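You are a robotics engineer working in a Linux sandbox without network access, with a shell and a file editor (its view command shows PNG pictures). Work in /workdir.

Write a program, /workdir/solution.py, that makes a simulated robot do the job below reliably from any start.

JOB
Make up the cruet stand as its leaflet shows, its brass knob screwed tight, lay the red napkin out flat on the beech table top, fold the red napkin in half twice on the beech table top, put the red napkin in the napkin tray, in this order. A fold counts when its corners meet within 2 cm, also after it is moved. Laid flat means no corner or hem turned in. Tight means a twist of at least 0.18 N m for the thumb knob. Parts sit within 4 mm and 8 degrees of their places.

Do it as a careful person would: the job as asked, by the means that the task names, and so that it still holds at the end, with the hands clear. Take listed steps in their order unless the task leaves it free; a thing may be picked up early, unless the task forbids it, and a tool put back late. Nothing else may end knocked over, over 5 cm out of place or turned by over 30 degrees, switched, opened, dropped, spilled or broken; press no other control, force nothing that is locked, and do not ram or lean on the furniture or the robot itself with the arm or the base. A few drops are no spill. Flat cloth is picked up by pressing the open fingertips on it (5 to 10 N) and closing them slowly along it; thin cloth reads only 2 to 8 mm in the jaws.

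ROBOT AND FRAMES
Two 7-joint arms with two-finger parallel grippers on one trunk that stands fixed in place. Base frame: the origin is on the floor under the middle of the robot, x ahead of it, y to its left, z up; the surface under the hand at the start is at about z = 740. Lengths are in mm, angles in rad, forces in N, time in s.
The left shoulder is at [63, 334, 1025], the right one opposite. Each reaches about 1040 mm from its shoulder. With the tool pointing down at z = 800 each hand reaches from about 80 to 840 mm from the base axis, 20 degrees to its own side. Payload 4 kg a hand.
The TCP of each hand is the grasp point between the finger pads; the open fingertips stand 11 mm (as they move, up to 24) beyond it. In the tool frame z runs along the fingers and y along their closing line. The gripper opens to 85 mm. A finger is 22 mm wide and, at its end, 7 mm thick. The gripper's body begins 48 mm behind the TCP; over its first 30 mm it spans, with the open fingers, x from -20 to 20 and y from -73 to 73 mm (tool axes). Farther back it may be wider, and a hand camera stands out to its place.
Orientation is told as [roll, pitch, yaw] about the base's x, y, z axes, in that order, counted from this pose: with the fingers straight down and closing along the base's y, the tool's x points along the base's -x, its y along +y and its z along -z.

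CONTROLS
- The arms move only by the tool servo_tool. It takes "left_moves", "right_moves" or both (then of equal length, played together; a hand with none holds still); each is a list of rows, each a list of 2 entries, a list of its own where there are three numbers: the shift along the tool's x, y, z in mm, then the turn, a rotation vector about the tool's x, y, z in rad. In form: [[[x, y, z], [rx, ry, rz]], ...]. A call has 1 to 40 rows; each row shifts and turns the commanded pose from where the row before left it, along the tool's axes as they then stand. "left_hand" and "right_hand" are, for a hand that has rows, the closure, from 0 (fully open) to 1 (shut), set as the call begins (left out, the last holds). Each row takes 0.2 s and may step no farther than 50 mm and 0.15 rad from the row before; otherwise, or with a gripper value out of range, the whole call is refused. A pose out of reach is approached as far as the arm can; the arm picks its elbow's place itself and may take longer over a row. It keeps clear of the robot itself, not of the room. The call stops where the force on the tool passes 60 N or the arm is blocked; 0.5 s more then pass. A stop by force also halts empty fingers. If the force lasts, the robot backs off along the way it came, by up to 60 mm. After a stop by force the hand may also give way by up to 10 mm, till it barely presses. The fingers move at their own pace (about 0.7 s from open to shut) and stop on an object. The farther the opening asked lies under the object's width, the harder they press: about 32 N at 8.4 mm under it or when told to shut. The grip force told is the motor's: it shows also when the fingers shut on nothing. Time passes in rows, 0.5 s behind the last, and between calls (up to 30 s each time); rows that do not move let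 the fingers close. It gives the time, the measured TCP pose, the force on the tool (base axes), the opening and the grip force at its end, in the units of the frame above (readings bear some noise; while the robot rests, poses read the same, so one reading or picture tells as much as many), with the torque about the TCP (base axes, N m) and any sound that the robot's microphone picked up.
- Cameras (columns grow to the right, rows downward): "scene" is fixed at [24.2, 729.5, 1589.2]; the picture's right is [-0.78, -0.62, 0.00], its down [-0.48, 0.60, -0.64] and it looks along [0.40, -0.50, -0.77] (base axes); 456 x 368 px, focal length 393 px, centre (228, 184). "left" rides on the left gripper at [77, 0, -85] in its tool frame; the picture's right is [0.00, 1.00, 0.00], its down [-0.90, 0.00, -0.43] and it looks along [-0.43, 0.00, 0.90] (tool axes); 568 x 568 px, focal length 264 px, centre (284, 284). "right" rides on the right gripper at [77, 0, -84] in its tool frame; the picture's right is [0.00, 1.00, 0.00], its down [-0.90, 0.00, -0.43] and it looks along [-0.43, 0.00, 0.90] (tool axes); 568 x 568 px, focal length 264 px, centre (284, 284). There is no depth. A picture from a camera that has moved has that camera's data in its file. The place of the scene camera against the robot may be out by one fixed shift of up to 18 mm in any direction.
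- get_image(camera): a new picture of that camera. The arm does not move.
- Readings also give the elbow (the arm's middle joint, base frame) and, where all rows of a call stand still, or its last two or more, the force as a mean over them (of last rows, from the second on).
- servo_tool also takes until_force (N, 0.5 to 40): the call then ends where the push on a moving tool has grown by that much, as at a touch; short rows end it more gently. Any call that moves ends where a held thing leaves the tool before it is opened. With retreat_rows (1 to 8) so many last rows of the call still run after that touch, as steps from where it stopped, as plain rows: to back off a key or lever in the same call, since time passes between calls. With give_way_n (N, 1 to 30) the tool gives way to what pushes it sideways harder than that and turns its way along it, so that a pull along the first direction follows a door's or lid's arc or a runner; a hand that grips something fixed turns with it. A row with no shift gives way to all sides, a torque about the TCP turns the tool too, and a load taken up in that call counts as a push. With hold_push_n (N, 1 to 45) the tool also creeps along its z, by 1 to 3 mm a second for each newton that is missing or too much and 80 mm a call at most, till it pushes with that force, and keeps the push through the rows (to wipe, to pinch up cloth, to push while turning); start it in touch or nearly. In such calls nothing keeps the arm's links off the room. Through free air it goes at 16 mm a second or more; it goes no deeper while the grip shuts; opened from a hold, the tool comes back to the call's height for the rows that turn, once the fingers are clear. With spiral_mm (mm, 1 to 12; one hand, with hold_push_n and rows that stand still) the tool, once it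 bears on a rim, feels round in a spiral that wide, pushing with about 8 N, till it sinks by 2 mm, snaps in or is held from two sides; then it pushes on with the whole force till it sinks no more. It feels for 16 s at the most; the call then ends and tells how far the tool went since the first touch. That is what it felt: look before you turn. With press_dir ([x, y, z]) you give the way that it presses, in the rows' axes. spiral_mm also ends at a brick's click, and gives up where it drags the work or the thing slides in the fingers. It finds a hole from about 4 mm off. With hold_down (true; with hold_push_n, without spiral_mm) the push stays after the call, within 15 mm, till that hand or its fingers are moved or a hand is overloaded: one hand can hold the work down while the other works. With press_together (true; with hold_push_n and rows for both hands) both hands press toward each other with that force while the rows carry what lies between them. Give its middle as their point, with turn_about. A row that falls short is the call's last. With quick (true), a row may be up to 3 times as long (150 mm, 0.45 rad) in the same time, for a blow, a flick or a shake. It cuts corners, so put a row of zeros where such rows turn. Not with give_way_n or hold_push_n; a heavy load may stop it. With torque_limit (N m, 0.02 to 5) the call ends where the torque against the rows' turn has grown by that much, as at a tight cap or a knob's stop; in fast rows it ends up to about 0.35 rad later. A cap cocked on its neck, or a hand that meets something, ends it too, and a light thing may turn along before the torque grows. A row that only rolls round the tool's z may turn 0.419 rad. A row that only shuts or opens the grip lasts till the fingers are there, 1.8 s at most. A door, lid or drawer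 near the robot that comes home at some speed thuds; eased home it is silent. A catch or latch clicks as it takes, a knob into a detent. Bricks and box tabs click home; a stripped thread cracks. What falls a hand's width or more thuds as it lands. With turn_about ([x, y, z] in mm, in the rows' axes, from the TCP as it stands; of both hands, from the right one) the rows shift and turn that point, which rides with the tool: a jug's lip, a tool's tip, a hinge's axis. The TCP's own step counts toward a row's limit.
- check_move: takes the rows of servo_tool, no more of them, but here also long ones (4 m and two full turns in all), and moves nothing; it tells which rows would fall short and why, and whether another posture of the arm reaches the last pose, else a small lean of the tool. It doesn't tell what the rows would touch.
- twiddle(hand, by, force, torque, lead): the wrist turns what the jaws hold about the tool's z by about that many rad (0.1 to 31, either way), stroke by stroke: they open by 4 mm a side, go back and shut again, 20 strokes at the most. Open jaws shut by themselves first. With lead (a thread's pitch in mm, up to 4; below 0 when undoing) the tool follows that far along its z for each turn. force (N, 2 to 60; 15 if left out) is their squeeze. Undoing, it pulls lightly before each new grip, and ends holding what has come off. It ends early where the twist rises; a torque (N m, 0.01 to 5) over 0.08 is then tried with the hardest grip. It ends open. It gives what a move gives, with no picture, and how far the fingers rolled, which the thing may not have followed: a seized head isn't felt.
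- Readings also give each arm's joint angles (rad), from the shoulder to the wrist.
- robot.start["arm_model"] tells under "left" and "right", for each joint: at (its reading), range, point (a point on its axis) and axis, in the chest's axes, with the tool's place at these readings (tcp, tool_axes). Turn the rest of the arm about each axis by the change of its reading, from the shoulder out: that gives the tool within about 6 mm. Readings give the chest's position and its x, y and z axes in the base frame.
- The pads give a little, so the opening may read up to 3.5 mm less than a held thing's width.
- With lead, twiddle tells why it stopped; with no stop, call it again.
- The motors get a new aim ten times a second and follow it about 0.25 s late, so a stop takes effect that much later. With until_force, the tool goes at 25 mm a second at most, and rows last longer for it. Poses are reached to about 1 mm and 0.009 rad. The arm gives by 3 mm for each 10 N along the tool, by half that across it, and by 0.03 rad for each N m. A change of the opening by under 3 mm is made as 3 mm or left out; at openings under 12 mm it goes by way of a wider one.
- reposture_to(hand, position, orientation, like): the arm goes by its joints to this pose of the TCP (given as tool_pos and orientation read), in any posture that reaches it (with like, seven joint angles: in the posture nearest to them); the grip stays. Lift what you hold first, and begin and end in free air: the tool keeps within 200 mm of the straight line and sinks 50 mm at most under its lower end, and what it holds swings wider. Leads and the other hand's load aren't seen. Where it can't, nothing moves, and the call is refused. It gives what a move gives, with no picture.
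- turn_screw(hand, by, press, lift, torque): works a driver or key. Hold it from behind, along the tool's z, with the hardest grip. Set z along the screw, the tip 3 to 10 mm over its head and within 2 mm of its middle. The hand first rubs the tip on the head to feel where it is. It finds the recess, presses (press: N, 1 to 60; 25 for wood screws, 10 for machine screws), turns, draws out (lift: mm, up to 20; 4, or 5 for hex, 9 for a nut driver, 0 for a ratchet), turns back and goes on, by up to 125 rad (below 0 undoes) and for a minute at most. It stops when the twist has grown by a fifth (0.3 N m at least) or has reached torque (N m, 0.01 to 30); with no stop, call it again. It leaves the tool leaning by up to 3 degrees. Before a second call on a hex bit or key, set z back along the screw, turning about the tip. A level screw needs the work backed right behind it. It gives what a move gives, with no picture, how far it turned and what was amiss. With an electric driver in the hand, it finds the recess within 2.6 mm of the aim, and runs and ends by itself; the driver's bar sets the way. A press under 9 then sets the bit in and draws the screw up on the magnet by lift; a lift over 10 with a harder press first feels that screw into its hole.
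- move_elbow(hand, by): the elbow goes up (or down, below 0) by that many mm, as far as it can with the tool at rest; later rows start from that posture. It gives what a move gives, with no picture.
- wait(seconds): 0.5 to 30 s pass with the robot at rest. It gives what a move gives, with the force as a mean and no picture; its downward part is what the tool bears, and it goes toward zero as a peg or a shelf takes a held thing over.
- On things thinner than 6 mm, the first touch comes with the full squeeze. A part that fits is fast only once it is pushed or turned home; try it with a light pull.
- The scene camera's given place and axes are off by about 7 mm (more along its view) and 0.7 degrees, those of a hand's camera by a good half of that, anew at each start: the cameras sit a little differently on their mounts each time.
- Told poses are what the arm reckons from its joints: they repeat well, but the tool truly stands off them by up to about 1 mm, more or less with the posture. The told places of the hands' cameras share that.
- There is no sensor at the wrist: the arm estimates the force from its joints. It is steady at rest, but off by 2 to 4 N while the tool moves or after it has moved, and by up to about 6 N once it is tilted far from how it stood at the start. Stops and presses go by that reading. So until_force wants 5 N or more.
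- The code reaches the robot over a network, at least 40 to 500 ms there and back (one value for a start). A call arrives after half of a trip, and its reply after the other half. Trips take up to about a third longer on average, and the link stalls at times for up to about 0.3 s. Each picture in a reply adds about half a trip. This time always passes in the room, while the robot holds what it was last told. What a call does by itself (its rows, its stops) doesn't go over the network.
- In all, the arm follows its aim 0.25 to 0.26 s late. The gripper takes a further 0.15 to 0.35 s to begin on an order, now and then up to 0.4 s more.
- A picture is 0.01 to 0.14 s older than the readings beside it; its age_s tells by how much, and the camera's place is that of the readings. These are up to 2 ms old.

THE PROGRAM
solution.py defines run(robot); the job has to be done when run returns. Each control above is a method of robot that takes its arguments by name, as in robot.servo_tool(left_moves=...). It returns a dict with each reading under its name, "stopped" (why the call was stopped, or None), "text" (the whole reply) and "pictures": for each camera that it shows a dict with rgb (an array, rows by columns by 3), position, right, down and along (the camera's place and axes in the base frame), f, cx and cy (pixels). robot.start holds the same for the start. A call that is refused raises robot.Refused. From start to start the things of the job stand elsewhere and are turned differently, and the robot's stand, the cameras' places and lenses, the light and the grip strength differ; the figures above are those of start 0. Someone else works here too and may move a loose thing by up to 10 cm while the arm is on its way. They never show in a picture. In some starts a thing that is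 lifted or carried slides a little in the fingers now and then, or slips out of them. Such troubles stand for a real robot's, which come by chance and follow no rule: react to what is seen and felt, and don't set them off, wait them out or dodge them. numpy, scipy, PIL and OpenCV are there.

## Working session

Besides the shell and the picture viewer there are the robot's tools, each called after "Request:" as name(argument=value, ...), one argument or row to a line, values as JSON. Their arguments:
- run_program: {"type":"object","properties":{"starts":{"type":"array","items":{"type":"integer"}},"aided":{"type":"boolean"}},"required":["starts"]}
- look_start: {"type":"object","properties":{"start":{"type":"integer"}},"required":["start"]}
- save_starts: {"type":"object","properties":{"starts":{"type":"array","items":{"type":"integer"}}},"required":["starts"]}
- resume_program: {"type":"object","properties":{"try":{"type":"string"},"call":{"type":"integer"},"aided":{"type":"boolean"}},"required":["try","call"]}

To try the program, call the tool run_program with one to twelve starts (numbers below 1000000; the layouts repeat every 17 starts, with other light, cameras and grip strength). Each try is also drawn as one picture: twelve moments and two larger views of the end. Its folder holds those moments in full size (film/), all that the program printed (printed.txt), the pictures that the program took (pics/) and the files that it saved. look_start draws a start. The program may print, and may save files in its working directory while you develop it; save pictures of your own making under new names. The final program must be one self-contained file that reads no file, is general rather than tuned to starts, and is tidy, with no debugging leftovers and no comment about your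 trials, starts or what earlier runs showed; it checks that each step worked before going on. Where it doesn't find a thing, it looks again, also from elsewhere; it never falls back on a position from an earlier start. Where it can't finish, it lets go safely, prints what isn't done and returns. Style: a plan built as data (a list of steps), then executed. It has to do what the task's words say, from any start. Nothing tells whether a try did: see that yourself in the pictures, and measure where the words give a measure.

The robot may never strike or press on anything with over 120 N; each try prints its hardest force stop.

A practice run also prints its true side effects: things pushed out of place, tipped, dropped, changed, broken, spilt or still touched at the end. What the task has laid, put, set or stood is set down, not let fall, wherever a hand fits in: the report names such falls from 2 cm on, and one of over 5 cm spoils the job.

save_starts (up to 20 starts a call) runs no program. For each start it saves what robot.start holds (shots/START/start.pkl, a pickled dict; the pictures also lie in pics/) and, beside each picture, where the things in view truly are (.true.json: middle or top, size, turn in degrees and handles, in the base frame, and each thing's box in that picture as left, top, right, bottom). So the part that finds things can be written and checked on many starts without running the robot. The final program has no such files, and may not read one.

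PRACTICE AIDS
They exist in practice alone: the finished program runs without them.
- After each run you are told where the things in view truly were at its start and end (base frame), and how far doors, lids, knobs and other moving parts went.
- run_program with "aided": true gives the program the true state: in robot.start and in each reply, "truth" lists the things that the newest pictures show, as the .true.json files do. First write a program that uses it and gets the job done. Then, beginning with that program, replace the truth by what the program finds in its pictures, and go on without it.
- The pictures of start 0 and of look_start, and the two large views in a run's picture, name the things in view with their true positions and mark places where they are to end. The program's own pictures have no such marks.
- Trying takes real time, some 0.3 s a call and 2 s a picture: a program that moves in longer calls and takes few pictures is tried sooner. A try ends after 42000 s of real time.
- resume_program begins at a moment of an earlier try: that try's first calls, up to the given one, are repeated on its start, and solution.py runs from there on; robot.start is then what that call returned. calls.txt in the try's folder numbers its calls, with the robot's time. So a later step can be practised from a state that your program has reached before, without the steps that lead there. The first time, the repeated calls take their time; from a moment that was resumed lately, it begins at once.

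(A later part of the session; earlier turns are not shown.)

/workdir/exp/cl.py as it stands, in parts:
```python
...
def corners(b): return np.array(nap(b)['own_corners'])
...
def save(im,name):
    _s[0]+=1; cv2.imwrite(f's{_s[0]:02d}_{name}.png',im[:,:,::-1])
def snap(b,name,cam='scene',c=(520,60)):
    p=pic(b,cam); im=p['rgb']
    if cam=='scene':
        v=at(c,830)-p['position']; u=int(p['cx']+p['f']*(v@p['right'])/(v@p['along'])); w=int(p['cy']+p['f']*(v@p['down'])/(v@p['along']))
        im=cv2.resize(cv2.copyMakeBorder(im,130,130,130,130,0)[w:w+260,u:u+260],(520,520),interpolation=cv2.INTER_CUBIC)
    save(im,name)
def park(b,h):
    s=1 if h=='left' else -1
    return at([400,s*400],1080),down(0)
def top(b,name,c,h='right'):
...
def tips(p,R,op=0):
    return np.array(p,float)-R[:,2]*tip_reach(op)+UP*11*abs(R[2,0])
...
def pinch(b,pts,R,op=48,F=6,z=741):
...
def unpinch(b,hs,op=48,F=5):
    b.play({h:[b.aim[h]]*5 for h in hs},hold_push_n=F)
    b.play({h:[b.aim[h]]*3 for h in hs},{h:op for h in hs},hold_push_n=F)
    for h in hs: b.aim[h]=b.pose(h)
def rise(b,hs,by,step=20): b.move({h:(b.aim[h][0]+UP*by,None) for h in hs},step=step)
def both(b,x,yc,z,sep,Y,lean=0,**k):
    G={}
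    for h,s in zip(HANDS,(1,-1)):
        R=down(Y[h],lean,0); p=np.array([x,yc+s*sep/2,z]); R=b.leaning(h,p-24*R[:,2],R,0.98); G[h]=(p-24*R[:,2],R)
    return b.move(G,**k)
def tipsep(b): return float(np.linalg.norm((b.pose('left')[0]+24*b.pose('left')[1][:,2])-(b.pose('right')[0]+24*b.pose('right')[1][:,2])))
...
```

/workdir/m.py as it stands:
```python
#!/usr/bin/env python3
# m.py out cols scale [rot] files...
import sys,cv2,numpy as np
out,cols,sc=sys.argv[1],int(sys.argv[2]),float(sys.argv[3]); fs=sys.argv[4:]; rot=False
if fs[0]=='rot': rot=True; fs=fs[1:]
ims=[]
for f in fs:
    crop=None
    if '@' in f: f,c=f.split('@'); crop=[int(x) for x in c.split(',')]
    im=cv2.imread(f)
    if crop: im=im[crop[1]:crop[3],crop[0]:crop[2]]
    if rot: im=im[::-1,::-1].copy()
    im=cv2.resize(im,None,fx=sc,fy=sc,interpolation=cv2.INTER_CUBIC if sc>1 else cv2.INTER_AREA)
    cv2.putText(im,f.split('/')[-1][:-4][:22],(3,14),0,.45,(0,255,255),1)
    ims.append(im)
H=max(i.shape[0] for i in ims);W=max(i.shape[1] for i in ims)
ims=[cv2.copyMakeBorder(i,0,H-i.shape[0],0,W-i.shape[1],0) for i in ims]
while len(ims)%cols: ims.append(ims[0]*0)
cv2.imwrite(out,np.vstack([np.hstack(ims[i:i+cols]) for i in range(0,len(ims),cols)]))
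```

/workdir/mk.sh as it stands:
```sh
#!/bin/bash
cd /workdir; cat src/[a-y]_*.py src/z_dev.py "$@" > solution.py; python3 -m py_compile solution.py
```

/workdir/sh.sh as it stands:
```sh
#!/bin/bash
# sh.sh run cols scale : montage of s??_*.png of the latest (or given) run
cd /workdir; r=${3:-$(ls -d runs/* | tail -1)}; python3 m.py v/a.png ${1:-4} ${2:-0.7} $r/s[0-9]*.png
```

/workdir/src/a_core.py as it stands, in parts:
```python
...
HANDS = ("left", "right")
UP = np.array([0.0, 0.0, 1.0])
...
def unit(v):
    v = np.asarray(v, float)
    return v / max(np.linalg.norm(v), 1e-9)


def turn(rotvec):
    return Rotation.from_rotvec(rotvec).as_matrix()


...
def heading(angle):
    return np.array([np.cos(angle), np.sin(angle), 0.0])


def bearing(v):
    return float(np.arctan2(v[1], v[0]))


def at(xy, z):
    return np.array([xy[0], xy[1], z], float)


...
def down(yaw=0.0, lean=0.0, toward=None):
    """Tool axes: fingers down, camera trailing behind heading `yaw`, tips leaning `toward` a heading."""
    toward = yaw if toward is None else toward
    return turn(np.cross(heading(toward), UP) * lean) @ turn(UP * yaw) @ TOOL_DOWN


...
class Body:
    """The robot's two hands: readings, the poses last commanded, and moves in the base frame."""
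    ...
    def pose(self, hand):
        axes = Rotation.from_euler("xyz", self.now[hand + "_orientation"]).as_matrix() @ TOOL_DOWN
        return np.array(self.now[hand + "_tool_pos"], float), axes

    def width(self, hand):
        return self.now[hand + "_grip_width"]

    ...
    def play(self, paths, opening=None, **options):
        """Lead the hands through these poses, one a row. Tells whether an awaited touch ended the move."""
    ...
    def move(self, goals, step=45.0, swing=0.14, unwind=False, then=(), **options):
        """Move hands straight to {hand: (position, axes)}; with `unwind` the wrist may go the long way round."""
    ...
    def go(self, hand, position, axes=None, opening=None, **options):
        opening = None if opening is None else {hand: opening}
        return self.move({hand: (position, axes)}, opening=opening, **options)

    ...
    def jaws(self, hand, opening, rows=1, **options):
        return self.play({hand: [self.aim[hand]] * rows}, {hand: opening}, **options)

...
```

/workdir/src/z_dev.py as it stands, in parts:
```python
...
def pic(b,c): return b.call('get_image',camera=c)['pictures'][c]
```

View /workdir/v/a.png

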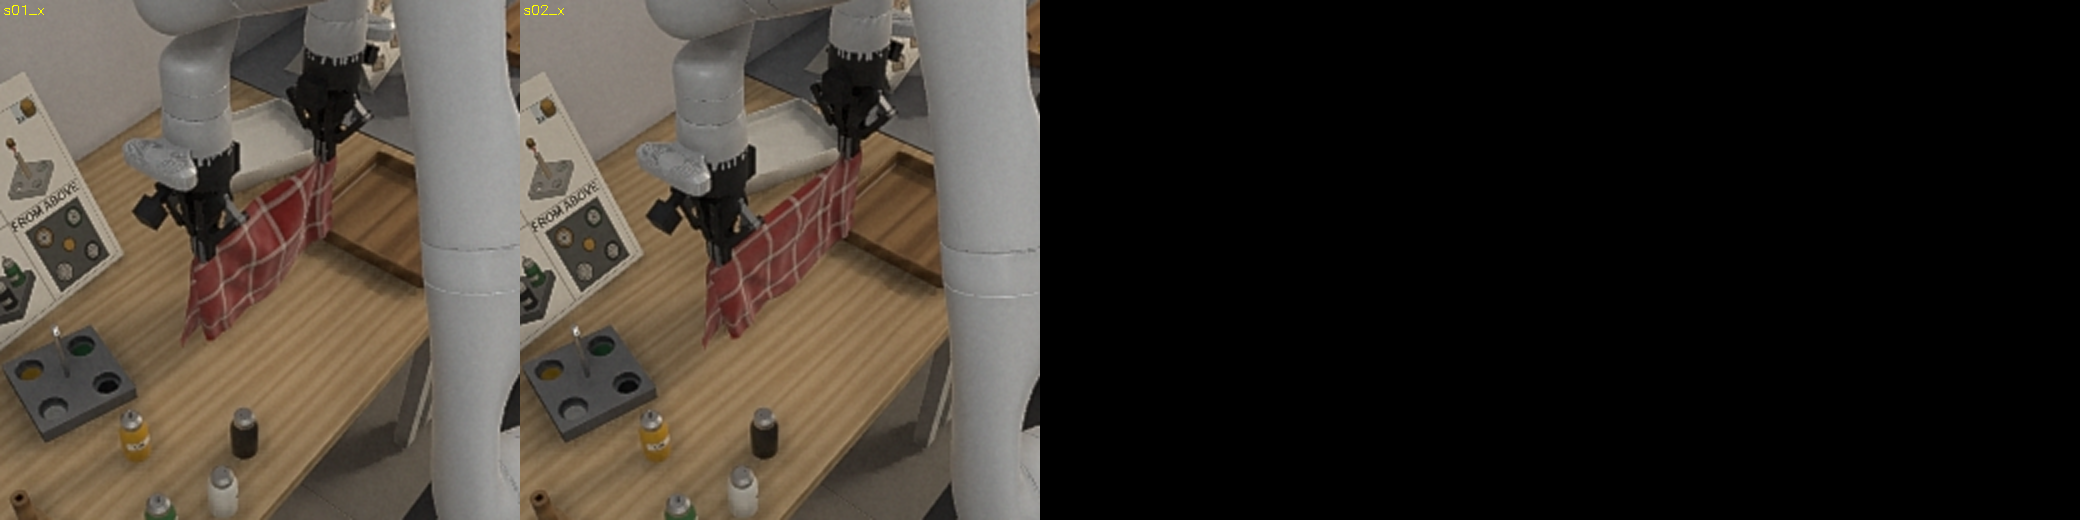

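```bash
cd /workdir && r=$(ls -d runs/* | tail -1); python3 m.py v/a.png 5 0.85 $(for f in runs/024_start0/s08* runs/026_start0/s03* $r/s0*.png; do echo $f@30,50,470,470; done)
```

```text
(no output)
```

View /workdir/v/a.png

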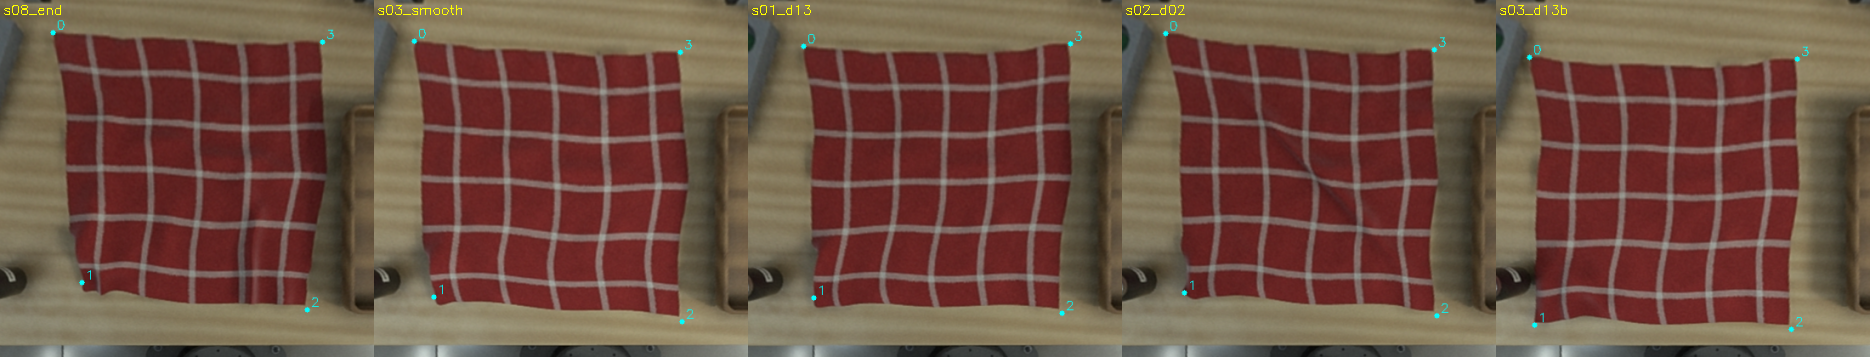

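```bash
cd /workdir && tail -1 runs/028_start0/calls.txt; cat >> exp/cl.py <<'EOF'
def show(b,n): pic(b,'scene'); C=corners(b); print(n,C.astype(int).tolist(),'gaps',[int(np.linalg.norm(C[i]-C[j])) for i,j in ((0,1),(2,3),(0,3),(1,2),(0,2),(1,3))]); return C
def one(b,h,p,R,**k): return b.go(h,np.array(p,float)-24*R[:,2],R,**k)
EOF
cat > exp/f1.py <<'EOF'
def run(robot):
    b=Body(robot); c=(500,70); pic(b,'right'); C=corners(b)
    ml,mr=(C[0]+C[1])/2,(C[2]+C[3])/2; e=unit(at(ml-mr,0)); n=np.array([e[1],-e[0],0])
    pts={'left':ml-e*28,'right':mr+e*20}
    Y={'left':-np.pi/2,'right':np.pi/2}; R={h:down(Y[h]) for h in HANDS}
    b.move({'right':park(b,'right')})
    pinch(b,pts,R); snap(b,'pinched','left'); snap(b,'pinched','right'); show(b,'pinched')
    sep=tipsep(b); yc=85
    both(b,490,yc,930,sep-2,Y,step=20); snap(b,'up'); show(b,'up')
    both(b,400,yc,910,sep-2,Y,step=20); both(b,460,yc,850,sep-2,Y,step=20); both(b,550,yc,775,sep-2,Y,step=20); both(b,600,yc,752,sep-2,Y,step=10)
    b.play({h:[b.aim[h]] for h in HANDS},{h:40 for h in HANDS})
    rise(b,HANDS,60)
    C=top(b,'fold1',c); show(b,'fold1')
    h='right'; p=at(C.mean(0),0)+[80,0,0]; R=down(0)
    pinch(b,{h:p},{h:R}); snap(b,'pinched',h)
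    one(b,h,at(p,830),R,step=20); snap(b,'half'); one(b,h,at(p,930),R,step=20); snap(b,'up'); show(b,'up')
    for y,z in ((-90,910),(-30,850),(60,775),(110,754)): one(b,h,[p[0]-20,p[1]+y-20,z],R,step=15)
    b.jaws(h,40); rise(b,[h],60)
    C=top(b,'fold2',c); show(b,'fold2')
    p=C.mean(0)+[75,125,0]
    pinch(b,{h:p},{h:R}); snap(b,'pinched',h)
    one(b,h,at(p,930),R,step=20); snap(b,'up'); show(b,'up')
EOF
./mk.sh exp/cl.py exp/f1.py
```

```text
159 376.4 s get_image
```

Request:
resume_program(
  try="028_start0",
  call=159,
  aided=true,
)

```text
start 0: the program ran to its end; ended at 481 s after 57 calls; force stops 0; side effects: tt napkin is still touched; picture: runs/029_start0/film.png
truly, at the start (base frame, mm): cruet stand middle [625.0, 358.0, 803.0], turned -108.0 degrees; handle post middle [487.0, 543.0, 796.0], turned -90.0 degrees; salt shaker middle [344.0, 370.0, 778.0], turned -42.0 degrees; pepper shaker middle [376.0, 288.0, 778.0], turned 62.0 degrees; sesame oil cruet middle [481.0, 378.0, 784.0], turned -110.0 degrees; rice vinegar cruet middle [376.0, 443.0, 784.0], turned -11.0 degrees; thumb knob middle [441.0, 585.0, 751.0], turned -153.0 degrees; red napkin middle [765.0, -213.0, 770.0], its own corners [[749.0, -84.0, 759.0], [663.0, -251.0, 756.0], [801.0, -341.0, 757.0], [862.0, -172.0, 757.0]], 32% lying open; beech table top top [648.0, 100.0, 740.0], turned -90.0 degrees; napkin tray top [458.0, -220.0, 745.0], turned -90.0 degrees; napkin tray middle [458.0, -220.0, 754.0], turned -90.0 degrees; peg board middle [457.0, 543.0, 755.0], turned -90.0 degrees; leaflet middle [848.0, 332.0, 873.0], turned -89.0 degrees
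truly, at the end (base frame, mm): cruet stand middle [625.0, 358.0, 803.0], turned -108.0 degrees; handle post middle [487.0, 543.0, 796.0], turned -90.0 degrees; salt shaker middle [344.0, 370.0, 778.0], turned -42.0 degrees; pepper shaker middle [376.0, 288.0, 778.0], turned 62.0 degrees; sesame oil cruet middle [481.0, 378.0, 784.0], turned -110.0 degrees; rice vinegar cruet middle [376.0, 443.0, 784.0], turned -11.0 degrees; thumb knob middle [441.0, 585.0, 751.0], turned -153.0 degrees; red napkin middle [523.0, 177.0, 878.0], its own corners [[457.0, 175.0, 801.0], [468.0, 186.0, 815.0], [443.0, 161.0, 798.0], [474.0, 169.0, 779.0]], 10% lying open; beech table top top [648.0, 100.0, 740.0], turned -90.0 degrees; napkin tray top [458.0, -220.0, 745.0], turned -90.0 degrees; peg board middle [457.0, 543.0, 755.0], turned -90.0 degrees; leaflet middle [848.0, 332.0, 873.0], turned -89.0 degrees
pinched [('left', 2.0), ('right', 2.0)]
pinched [[627, 275, 741], [349, 273, 749], [342, -43, 741], [624, -45, 741]] gaps [278, 282, 320, 316, 427, 420]
up [[490, 250, 783], [487, 243, 789], [493, -66, 781], [504, -65, 785]] gaps [9, 11, 315, 309, 316, 308]
fold1 call 24 open 0.52 [[472, 254, 743], [465, 247, 753], [455, -67, 741], [465, -64, 741]] sides [318, 14, 314, 10] diag [321, 311]
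fold1 [[472, 254, 743], [465, 247, 753], [455, -67, 741], [465, -64, 741]] gaps [14, 10, 318, 314, 321, 311]
pinched [('right', 2.6)]
up [[482, 120, 791], [483, 127, 794], [464, 88, 787], [491, 108, 771]] gaps [7, 37, 25, 43, 36, 30]
fold2 call 47 open 0.29 [[450, 57, 741], [465, 82, 740], [435, 43, 741], [463, 28, 741]] sides [31, 29, 49, 31] diag [20, 54]
fold2 [[450, 57, 741], [465, 82, 740], [435, 43, 741], [463, 28, 741]] gaps [29, 31, 31, 49, 20, 54]
pinched [('right', 3.6)]
up [[457, 175, 801], [468, 186, 815], [444, 159, 798], [474, 169, 779]] gaps [20, 36, 28, 39, 20, 40]
```

```bash
cd /workdir && ./sh.sh 5 0.62
```

```text
(no output)
```

View /workdir/v/a.png

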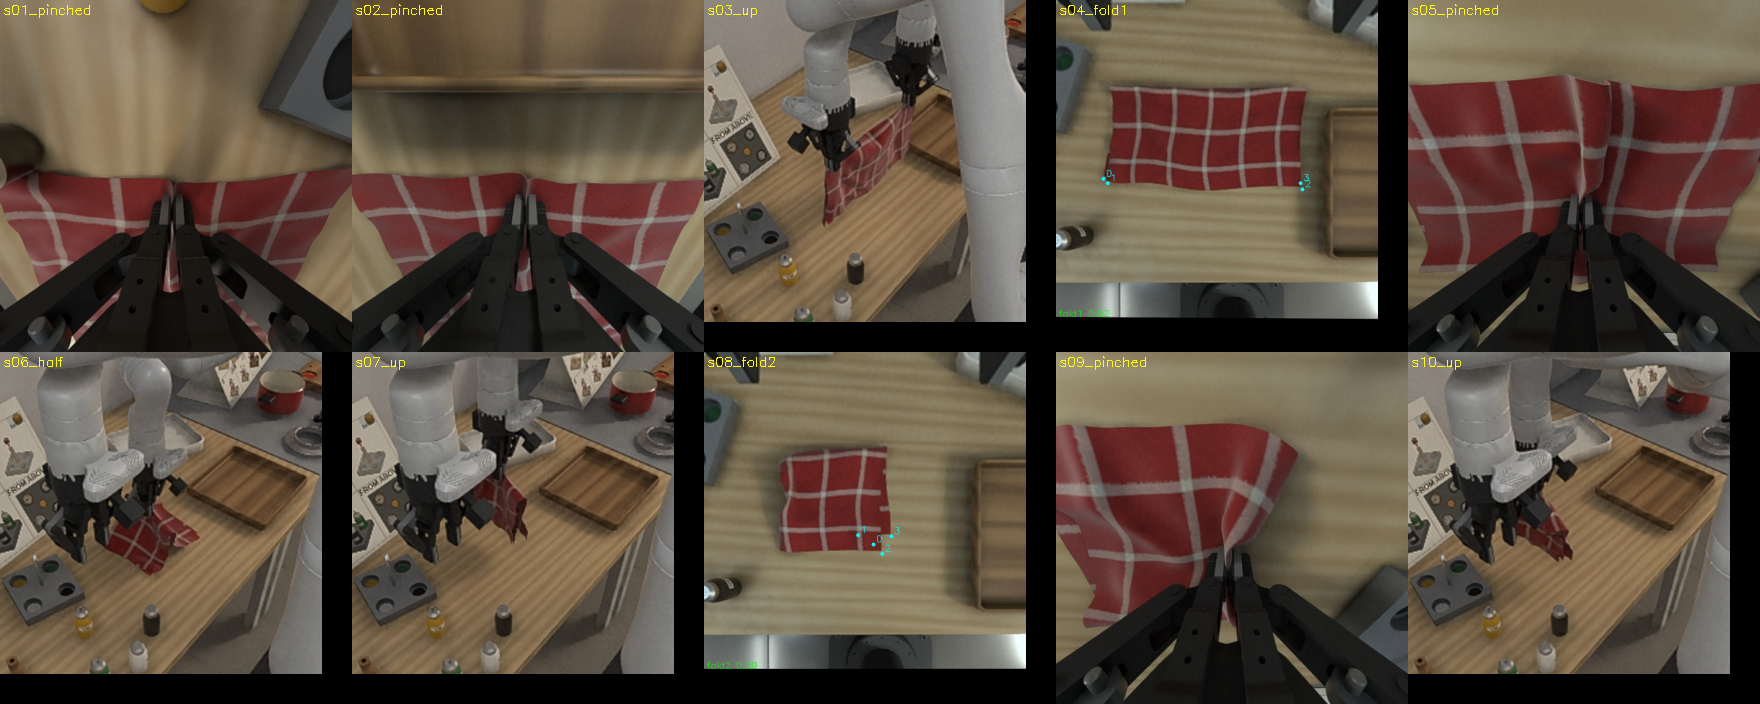

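```bash
cd /workdir
cat >> exp/cl.py <<'EOF'
def duo(b,mid,ang,sep,R0,ang0,**k):
    """tips on a line through mid at heading ang (right -> left)"""
    G={}
    for h,s in zip(HANDS,(1,-1)):
        R=turn(UP*(ang-ang0))@R0[h]; G[h]=(tips(np.array(mid,float)+s*sep/2*heading(ang),R),R)
    return b.move(G,**k)
def tipxy(b,h): return b.pose(h)[0]+24*b.pose(h)[1][:,2]
EOF
cat > exp/f1.py <<'EOF'
def run(robot):
    b=Body(robot); c=(500,70); pic(b,'right'); C=corners(b); t0=_time.time()
    m=at(C.mean(0),0); e=unit(at(C[0]+C[1]-C[2]-C[3],0)); n=np.array([e[1],-e[0],0])
    pts={'left':m+n*22,'right':m+n*128}; ang=bearing(n)+np.pi
    R={'left':down(ang+np.pi,0.15),'right':down(ang,0.15)}
    b.move({'right':(at(pts['right']+[60,-150,0],950),down(np.pi))},unwind=True)
    pinch(b,pts,R); snap(b,'pinched','left'); snap(b,'pinched','right'); show(b,'pinched')
    sep=tipsep(b); m=(tipxy(b,'left')+tipxy(b,'right'))/2
    duo(b,at(m,930),ang,sep,R,ang,step=20); snap(b,'up'); show(b,'up')
    for y,z in ((-90,910),(-30,850),(60,775),(110,754)): duo(b,at(m+e*(y-20),z),ang,sep,R,ang,step=15)
    b.play({h:[b.aim[h]] for h in HANDS},{h:40 for h in HANDS}); snap(b,'opened','left')
    rise(b,HANDS,60)
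    C=top(b,'fold2',c); show(b,'fold2'); print(_time.time()-t0)
EOF
./mk.sh exp/cl.py exp/f1.py
```

```text
(no output)
```

Request:
resume_program(
  try="029_start0",
  call=183,
  aided=true,
)

```text
start 0: the program crashed; ended at 467 s after 15 calls; force stops 0; side effects: tt napkin is still touched; picture: runs/030_start0/film.png
truly, at the start (base frame, mm): cruet stand middle [625.0, 358.0, 803.0], turned -108.0 degrees; handle post middle [487.0, 543.0, 796.0], turned -90.0 degrees; salt shaker middle [344.0, 370.0, 778.0], turned -42.0 degrees; pepper shaker middle [376.0, 288.0, 778.0], turned 62.0 degrees; sesame oil cruet middle [481.0, 378.0, 784.0], turned -110.0 degrees; rice vinegar cruet middle [376.0, 443.0, 784.0], turned -11.0 degrees; thumb knob middle [441.0, 585.0, 751.0], turned -153.0 degrees; red napkin middle [765.0, -213.0, 770.0], its own corners [[749.0, -84.0, 759.0], [663.0, -251.0, 756.0], [801.0, -341.0, 757.0], [862.0, -172.0, 757.0]], 32% lying open; beech table top top [648.0, 100.0, 740.0], turned -90.0 degrees; napkin tray top [458.0, -220.0, 745.0], turned -90.0 degrees; napkin tray middle [458.0, -220.0, 754.0], turned -90.0 degrees; peg board middle [457.0, 543.0, 755.0], turned -90.0 degrees; leaflet middle [848.0, 332.0, 873.0], turned -89.0 degrees
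truly, at the end (base frame, mm): cruet stand middle [625.0, 358.0, 803.0], turned -108.0 degrees; handle post middle [487.0, 543.0, 796.0], turned -90.0 degrees; salt shaker middle [344.0, 370.0, 778.0], turned -42.0 degrees; pepper shaker middle [376.0, 288.0, 778.0], turned 62.0 degrees; sesame oil cruet middle [481.0, 378.0, 784.0], turned -110.0 degrees; rice vinegar cruet middle [376.0, 443.0, 784.0], turned -11.0 degrees; thumb knob middle [441.0, 585.0, 751.0], turned -153.0 degrees; red napkin middle [551.0, 86.0, 800.0], its own corners [[514.0, 154.0, 744.0], [468.0, 143.0, 744.0], [454.0, 49.0, 741.0], [493.0, 42.0, 741.0]], 21% lying open; beech table top top [648.0, 100.0, 740.0], turned -90.0 degrees; napkin tray top [458.0, -220.0, 745.0], turned -90.0 degrees; napkin tray middle [458.0, -220.0, 754.0], turned -90.0 degrees; leaflet middle [848.0, 332.0, 873.0], turned -89.0 degrees; linen basket middle [764.0, -214.0, 758.0], turned -111.0 degrees
pinched [('left', 2.0), ('right', 9.6)]
pinched [[471, 234, 744], [464, 227, 753], [459, -48, 741], [474, -48, 741]] gaps [13, 15, 282, 275, 282, 275]
Traceback (most recent call last):
  File "solution.py", line 1538, in run
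    duo(b,at(m,930),ang,sep,R,ang,step=20); snap(b,'up'); show(b,'up')
    ~~~^^^^^^^^^^^^^^^^^^^^^^^^^^^^^^^^^^^
  File "solution.py", line 1528, in duo
    return b.move(G,**k)
           ~~~~~~^^^^^^^
  File "solution.py", line 232, in move
    return self.play({h: glide(self.aim[h], g, count, spins[h]) for h, g in goals.items()}, **options)
           ~~~~~~~~~^^^^^^^^^^^^^^^^^^^^^^^^^^^^^^^^^^^^^^^^^^^^^^^^^^^^^^^^^^^^^^^^^^^^^^^^^^^^^^^^^^
  File "solution.py", line 190, in play
    raise OutOfReach(f"the {hand} hand cannot reach {np.round(aim_p)}")
<run_path>.OutOfReach: the right hand cannot reach [595.  89. 955.]
```

```bash
cd /workdir; ./sh.sh 5 0.62
```

```text
(no output)
```

View /workdir/v/a.png

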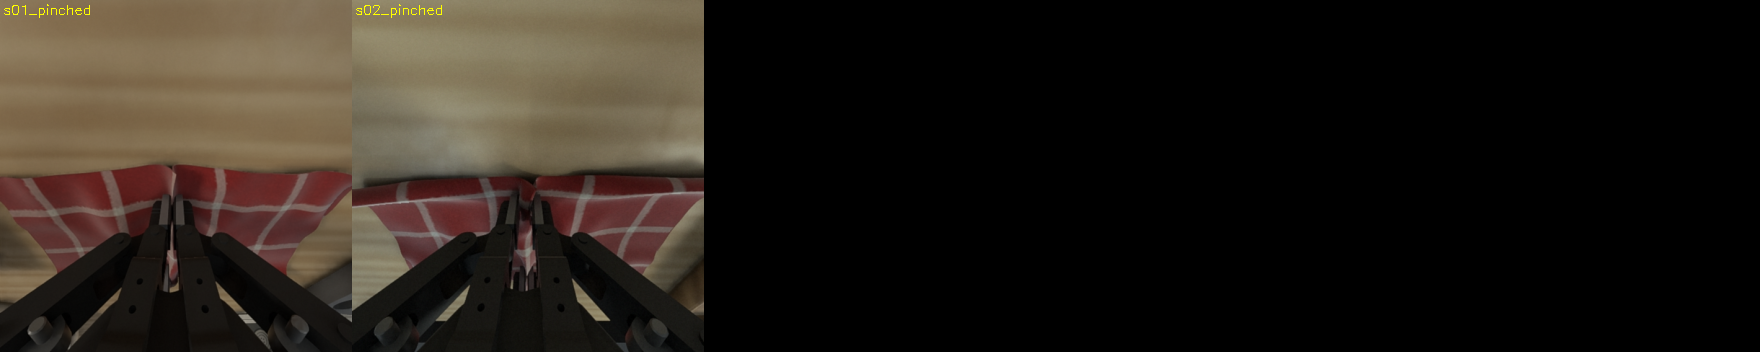

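```bash
cd /workdir && cat > exp/f1.py <<'EOF'
def run(robot):
    b=Body(robot); c=(500,70); pic(b,'right'); C=corners(b); t0=_time.time(); h='right'
    for y,op,F,dx,lean in ((-25,48,6,20,0),(35,48,10,20,0),(95,48,3.5,20,0),(155,70,6,20,0),(215,48,6,8,0)):
        h='right' if y<100 else 'left'
        if y==155: b.move({'right':park(b,'right')})
        p=at([460+dx,y],0); R=down(0,lean)
        pinch(b,{h:p},{h:R},op=op,F=F); z=b.pose(h)[0][2]
        rise(b,[h],40); q=pic(b,h); save(q['rgb'][170:420,134:434],f'{op}_{F}_{dx}_w{b.width(h)}'); print(b.width(h),b.now[h+'_grip_force'],z,corners(b).astype(int).tolist())
        rise(b,[h],-36); unpinch(b,[h],op); rise(b,[h],30)
    top(b,'end',c); print(_time.time()-t0)
EOF
./mk.sh exp/cl.py exp/f1.py
```

```text
(no output)
```

Request:
resume_program(
  try="029_start0",
  call=183,
  aided=true,
)

```text
start 0: the program ran to its end; ended at 561 s after 67 calls; force stops 0; side effects: none; picture: runs/031_start0/film.png
truly, at the start (base frame, mm): cruet stand middle [625.0, 358.0, 803.0], turned -108.0 degrees; handle post middle [487.0, 543.0, 796.0], turned -90.0 degrees; salt shaker middle [344.0, 370.0, 778.0], turned -42.0 degrees; pepper shaker middle [376.0, 288.0, 778.0], turned 62.0 degrees; sesame oil cruet middle [481.0, 378.0, 784.0], turned -110.0 degrees; rice vinegar cruet middle [376.0, 443.0, 784.0], turned -11.0 degrees; thumb knob middle [441.0, 585.0, 751.0], turned -153.0 degrees; red napkin middle [765.0, -213.0, 770.0], its own corners [[749.0, -84.0, 759.0], [663.0, -251.0, 756.0], [801.0, -341.0, 757.0], [862.0, -172.0, 757.0]], 32% lying open; beech table top top [648.0, 100.0, 740.0], turned -90.0 degrees; napkin tray top [458.0, -220.0, 745.0], turned -90.0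 degrees; napkin tray middle [458.0, -220.0, 754.0], turned -90.0 degrees; peg board middle [457.0, 543.0, 755.0], turned -90.0 degrees; leaflet middle [848.0, 332.0, 873.0], turned -89.0 degrees
truly, at the end (base frame, mm): cruet stand middle [625.0, 358.0, 803.0], turned -108.0 degrees; handle post middle [487.0, 543.0, 796.0], turned -90.0 degrees; salt shaker middle [344.0, 370.0, 778.0], turned -42.0 degrees; pepper shaker middle [376.0, 288.0, 778.0], turned 62.0 degrees; sesame oil cruet middle [481.0, 378.0, 784.0], turned -110.0 degrees; rice vinegar cruet middle [376.0, 443.0, 784.0], turned -11.0 degrees; thumb knob middle [441.0, 585.0, 751.0], turned -153.0 degrees; red napkin middle [503.0, 97.0, 745.0], its own corners [[437.0, 218.0, 758.0], [425.0, 205.0, 748.0], [407.0, -30.0, 741.0], [426.0, -32.0, 741.0]], 47% lying open; beech table top top [648.0, 100.0, 740.0], turned -90.0 degrees; napkin tray top [458.0, -220.0, 745.0], turned -90.0 degrees; peg board middle [457.0, 543.0, 755.0], turned -90.0 degrees; napkin tray middle [458.0, -220.0, 754.0], turned -90.0 degrees
pinched [('right', 2.6)]
2.6 7.1 766.1 [[463, 240, 743], [454, 232, 752], [454, -37, 766], [459, -27, 766]]
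pinched [('right', 2.6)]
2.0 32.0 765.8 [[453, 229, 744], [434, 201, 751], [431, -17, 741], [445, -27, 741]]
pinched [('right', 2.0)]
2.0 5.3 766.2 [[454, 238, 744], [417, 172, 748], [415, -37, 741], [433, -43, 741]]
pinched [('left', 3.3)]
3.3 31.8 766.2 [[437, 181, 741], [427, 172, 776], [403, -35, 741], [423, -38, 741]]
pinched [('left', 2.3)]
2.3 32.0 766.1 [[454, 215, 788], [436, 225, 746], [407, -30, 741], [426, -32, 741]]
end call 67 open 0.47 [[437, 218, 758], [425, 205, 748], [407, -30, 741], [426, -32, 741]] sides [250, 20, 235, 19] diag [250, 237]
398.1840672492981
```

```bash
cd /workdir && r=$(ls -d runs/* | tail -1); python3 m.py v/a.png 6 1 $r/s0[1-5]*.png $(ls $r/s06*)@100,120,420,370
```

```text
(no output)
```

View /workdir/v/a.png

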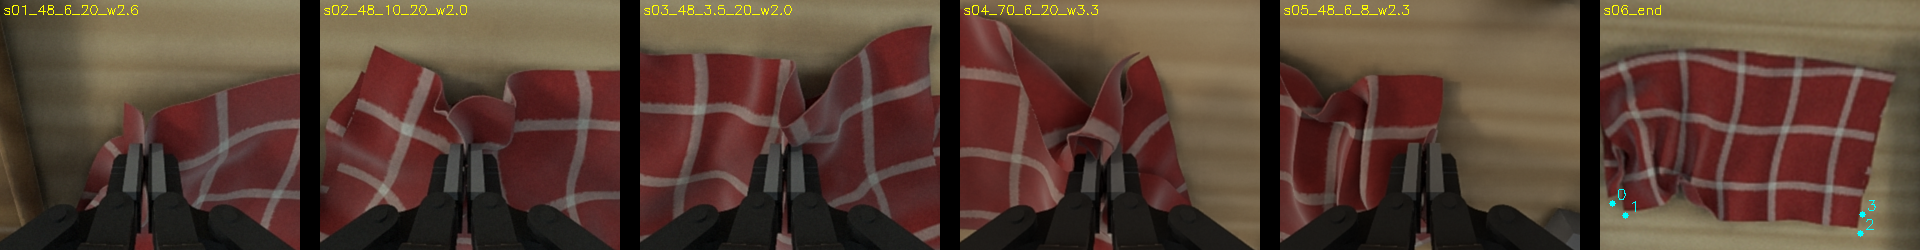

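```bash
cd /workdir && grep -v "pic " runs/030_start0/log.txt | tail -4 | cut -c1-330; r=$(ls -d runs/* | tail -1); python3 m.py v/a.png 3 2.2 $(for f in $r/s0[2-3]*.png; do echo $f@30,20,290,180; done) $(ls runs/030_start0/s01*)@154,240,414,400 ; ls runs/030_start0/film | tail -3
```

```text
#9 456.1 servo L6 [485.1, 91.2, 764.3] [0.0, -0.16, -0.02] q[1.8, 0.8, 0.6, 1.9] F[-1, 1, 7] w48.5 g1.7 R6 [593.9, 89.3, 763.5] [0.0, -0.15, 3.11] q[0.4, 0.3, 1.5, -0.7] F[-3, -1, 6] w48.8 g1.2  [8s] 
#10 462.3 servo L3 [485.9, 91.4, 766.9] [0.0, -0.15, -0.03] q[1.8, 0.8, 0.6, 1.9] F[-1, 2, 7] w2.0 g8.4 R3 [594.7, 88.9, 766.6] [-0.0, -0.14, 3.12] q[0.5, 0.3, 1.5, -0.7] F[0, -2, 7] w9.6 g29.9  [31s] 
#11 463.3 servo L1 [485.9, 91.4, 766.9] [0.0, -0.15, -0.03] q[1.8, 0.8, 0.6, 1.9] F[-1, 2, 7] w2.0 g8.6 R1 [594.7, 88.9, 766.6] [-0.0, -0.14, 3.12] q[0.5, 0.3, 1.5, -0.7] F[0, -2, 7] w9.6 g29.9  [5s] 
#15 466.8 servo L10 [485.6, 93.1, 895.8] [-0.0, -0.15, -0.03] q[1.7, 0.6, 0.9, 2.1] F[2, 0, 0] w2.0 g8.0 R10 [593.9, 88.2, 889.7] [0.0, -0.15, 3.11] q[0.0, 0.3, 1.9, -0.7] F[-2, -2, 1] w9.2 g28.9  [11s] {'right hand out of reach, approached as far as the arm can': 'row 7 (row 7: joint 4 at its end (1 is at the shoulder); short b
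09_464s.png
10_467s.png
11_467s.png
```

View /workdir/v/a.png

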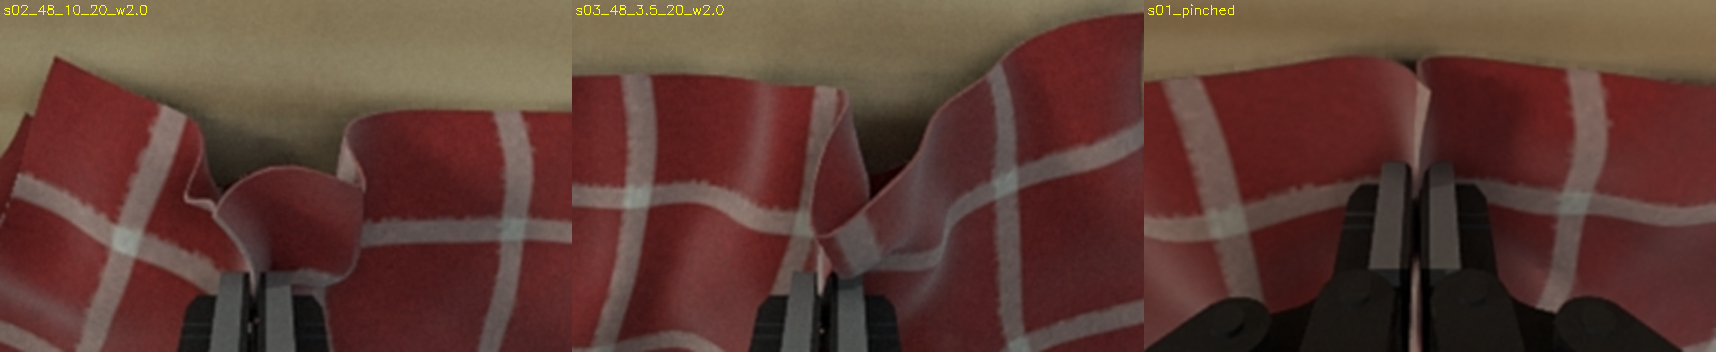

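```bash
cd /workdir
cat > exp/f1.py <<'EOF'
def run(robot):
    b=Body(robot); c=(500,70); pic(b,'right'); C=corners(b)
    ml,mr=(C[0]+C[1])/2,(C[2]+C[3])/2; e=unit(at(ml-mr,0))
    pts={'left':ml-e*28,'right':mr+e*20}
    R={'left':down(-np.pi/2),'right':down(np.pi/2)}; a0=np.pi/2
    b.move({'right':park(b,'right')})
    pinch(b,pts,R); sep=tipsep(b)
    duo(b,[485,100,930],a0,sep,R,a0,step=20); show(b,'up')
    duo(b,[510,-70,915],0,sep,R,a0,step=20); show(b,'turned')
    for y,z in ((-10,850),(80,775),(130,752)): duo(b,[510,y,z],0,sep,R,a0,step=20)
    b.play({h:[b.aim[h]] for h in HANDS},{h:40 for h in HANDS})
    rise(b,HANDS,60)
    C=top(b,'fold1',c); show(b,'fold1')
    m=at(C.mean(0),0); n=unit(at(C[0]+C[1]-C[2]-C[3],0)); e=np.array([-n[1],n[0],0]); ang=bearing(e)
    pts={'left':m+e*128,'right':m+e*18}
    R={'left':down(ang+np.pi),'right':down(ang)}
    b.move({'right':(at(pts['right']+[0,-150,0],950),R['right'])},unwind=True)
    pinch(b,pts,R,op=54,F=10); snap(b,'pinched','left'); snap(b,'pinched','right'); show(b,'pinched')
    sep=tipsep(b); m=(tipxy(b,'left')+tipxy(b,'right'))/2
    duo(b,at(m,790),ang,sep,R,ang,step=15); snap(b,'low','right')
    duo(b,at(m,930),ang,sep,R,ang,step=20); snap(b,'up'); show(b,'up')
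    for x,z in ((-90,910),(-30,850),(60,775),(110,754)): duo(b,at(m+n*(x-20),z),ang,sep,R,ang,step=15)
    b.play({h:[b.aim[h]] for h in HANDS},{h:40 for h in HANDS}); snap(b,'opened','left')
    rise(b,HANDS,60)
    C=top(b,'fold2',c); show(b,'fold2')
EOF
./mk.sh exp/cl.py exp/f1.py
```

```text
(no output)
```

Request:
resume_program(
  try="028_start0",
  call=159,
  aided=true,
)

```text
start 0: the program crashed; ended at 411 s after 13 calls; force stops 0; side effects: tt napkin is still touched; picture: runs/032_start0/film.png
truly, at the start (base frame, mm): cruet stand middle [625.0, 358.0, 803.0], turned -108.0 degrees; handle post middle [487.0, 543.0, 796.0], turned -90.0 degrees; salt shaker middle [344.0, 370.0, 778.0], turned -42.0 degrees; pepper shaker middle [376.0, 288.0, 778.0], turned 62.0 degrees; sesame oil cruet middle [481.0, 378.0, 784.0], turned -110.0 degrees; rice vinegar cruet middle [376.0, 443.0, 784.0], turned -11.0 degrees; thumb knob middle [441.0, 585.0, 751.0], turned -153.0 degrees; red napkin middle [765.0, -213.0, 770.0], its own corners [[749.0, -84.0, 759.0], [663.0, -251.0, 756.0], [801.0, -341.0, 757.0], [862.0, -172.0, 757.0]], 32% lying open; beech table top top [648.0, 100.0, 740.0], turned -90.0 degrees; napkin tray top [458.0, -220.0, 745.0], turned -90.0 degrees; napkin tray middle [458.0, -220.0, 754.0], turned -90.0 degrees; peg board middle [457.0, 543.0, 755.0], turned -90.0 degrees; leaflet middle [848.0, 332.0, 873.0], turned -89.0 degrees
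truly, at the end (base frame, mm): cruet stand middle [625.0, 358.0, 803.0], turned -108.0 degrees; handle post middle [487.0, 543.0, 796.0], turned -90.0 degrees; salt shaker middle [344.0, 370.0, 778.0], turned -42.0 degrees; pepper shaker middle [376.0, 288.0, 778.0], turned 62.0 degrees; sesame oil cruet middle [481.0, 378.0, 784.0], turned -110.0 degrees; rice vinegar cruet middle [376.0, 443.0, 784.0], turned -11.0 degrees; thumb knob middle [441.0, 585.0, 751.0], turned -153.0 degrees; red napkin middle [510.0, 26.0, 750.0], its own corners [[675.0, -54.0, 741.0], [669.0, -40.0, 741.0], [354.0, -36.0, 741.0], [359.0, -56.0, 741.0]], 43% lying open; beech table top top [648.0, 100.0, 740.0], turned -90.0 degrees; napkin tray middle [458.0, -220.0, 754.0], turned -90.0 degrees; leaflet middle [848.0, 332.0, 873.0], turned -89.0 degrees; linen basket middle [764.0, -214.0, 758.0], turned -111.0 degrees
pinched [('left', 2.3), ('right', 2.6)]
up [[492, 266, 783], [488, 260, 789], [489, -52, 782], [503, -50, 786]] gaps [9, 14, 316, 312, 318, 310]
turned [[674, -77, 769], [664, -70, 773], [352, -67, 773], [358, -85, 774]] gaps [12, 19, 316, 312, 322, 306]
Traceback (most recent call last):
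  File "solution.py", line 1539, in run
    for y,z in ((-10,850),(80,775),(130,752)): duo(b,[510,y,z],0,sep,R,a0,step=20)
                                               ~~~^^^^^^^^^^^^^^^^^^^^^^^^^^^^^^^^
  File "solution.py", line 1528, in duo
    return b.move(G,**k)
           ~~~~~~^^^^^^^
  File "solution.py", line 232, in move
    return self.play({h: glide(self.aim[h], g, count, spins[h]) for h, g in goals.items()}, **options)
           ~~~~~~~~~^^^^^^^^^^^^^^^^^^^^^^^^^^^^^^^^^^^^^^^^^^^^^^^^^^^^^^^^^^^^^^^^^^^^^^^^^^^^^^^^^^
  File "solution.py", line 190, in play
    raise OutOfReach(f"the {hand} hand cannot reach {np.round(aim_p)}")
<run_path>.OutOfReach: the right hand cannot reach [379.  80. 799.]
```

```bash
cd /workdir && rm -f v/a.png; ./sh.sh 4 0.62
```

```text
[ WARN:0@0.009] global loadsave.cpp:275 findDecoder imread_('runs/032_start0/s[0-9]*.png'): can't open/read file: check file path/integrity
Traceback (most recent call last):
  File "/workdir/m.py", line 13, in <module>
    im=cv2.resize(im,None,fx=sc,fy=sc,interpolation=cv2.INTER_CUBIC if sc>1 else cv2.INTER_AREA)
cv2.error: OpenCV(4.12.0) /io/opencv/modules/imgproc/src/resize.cpp:4208: error: (-215:Assertion failed) !ssize.empty() in function 'resize'
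```

View /workdir/v/a.png

```text
The path /workdir/v/a.png does not exist. Please provide a valid path.
```

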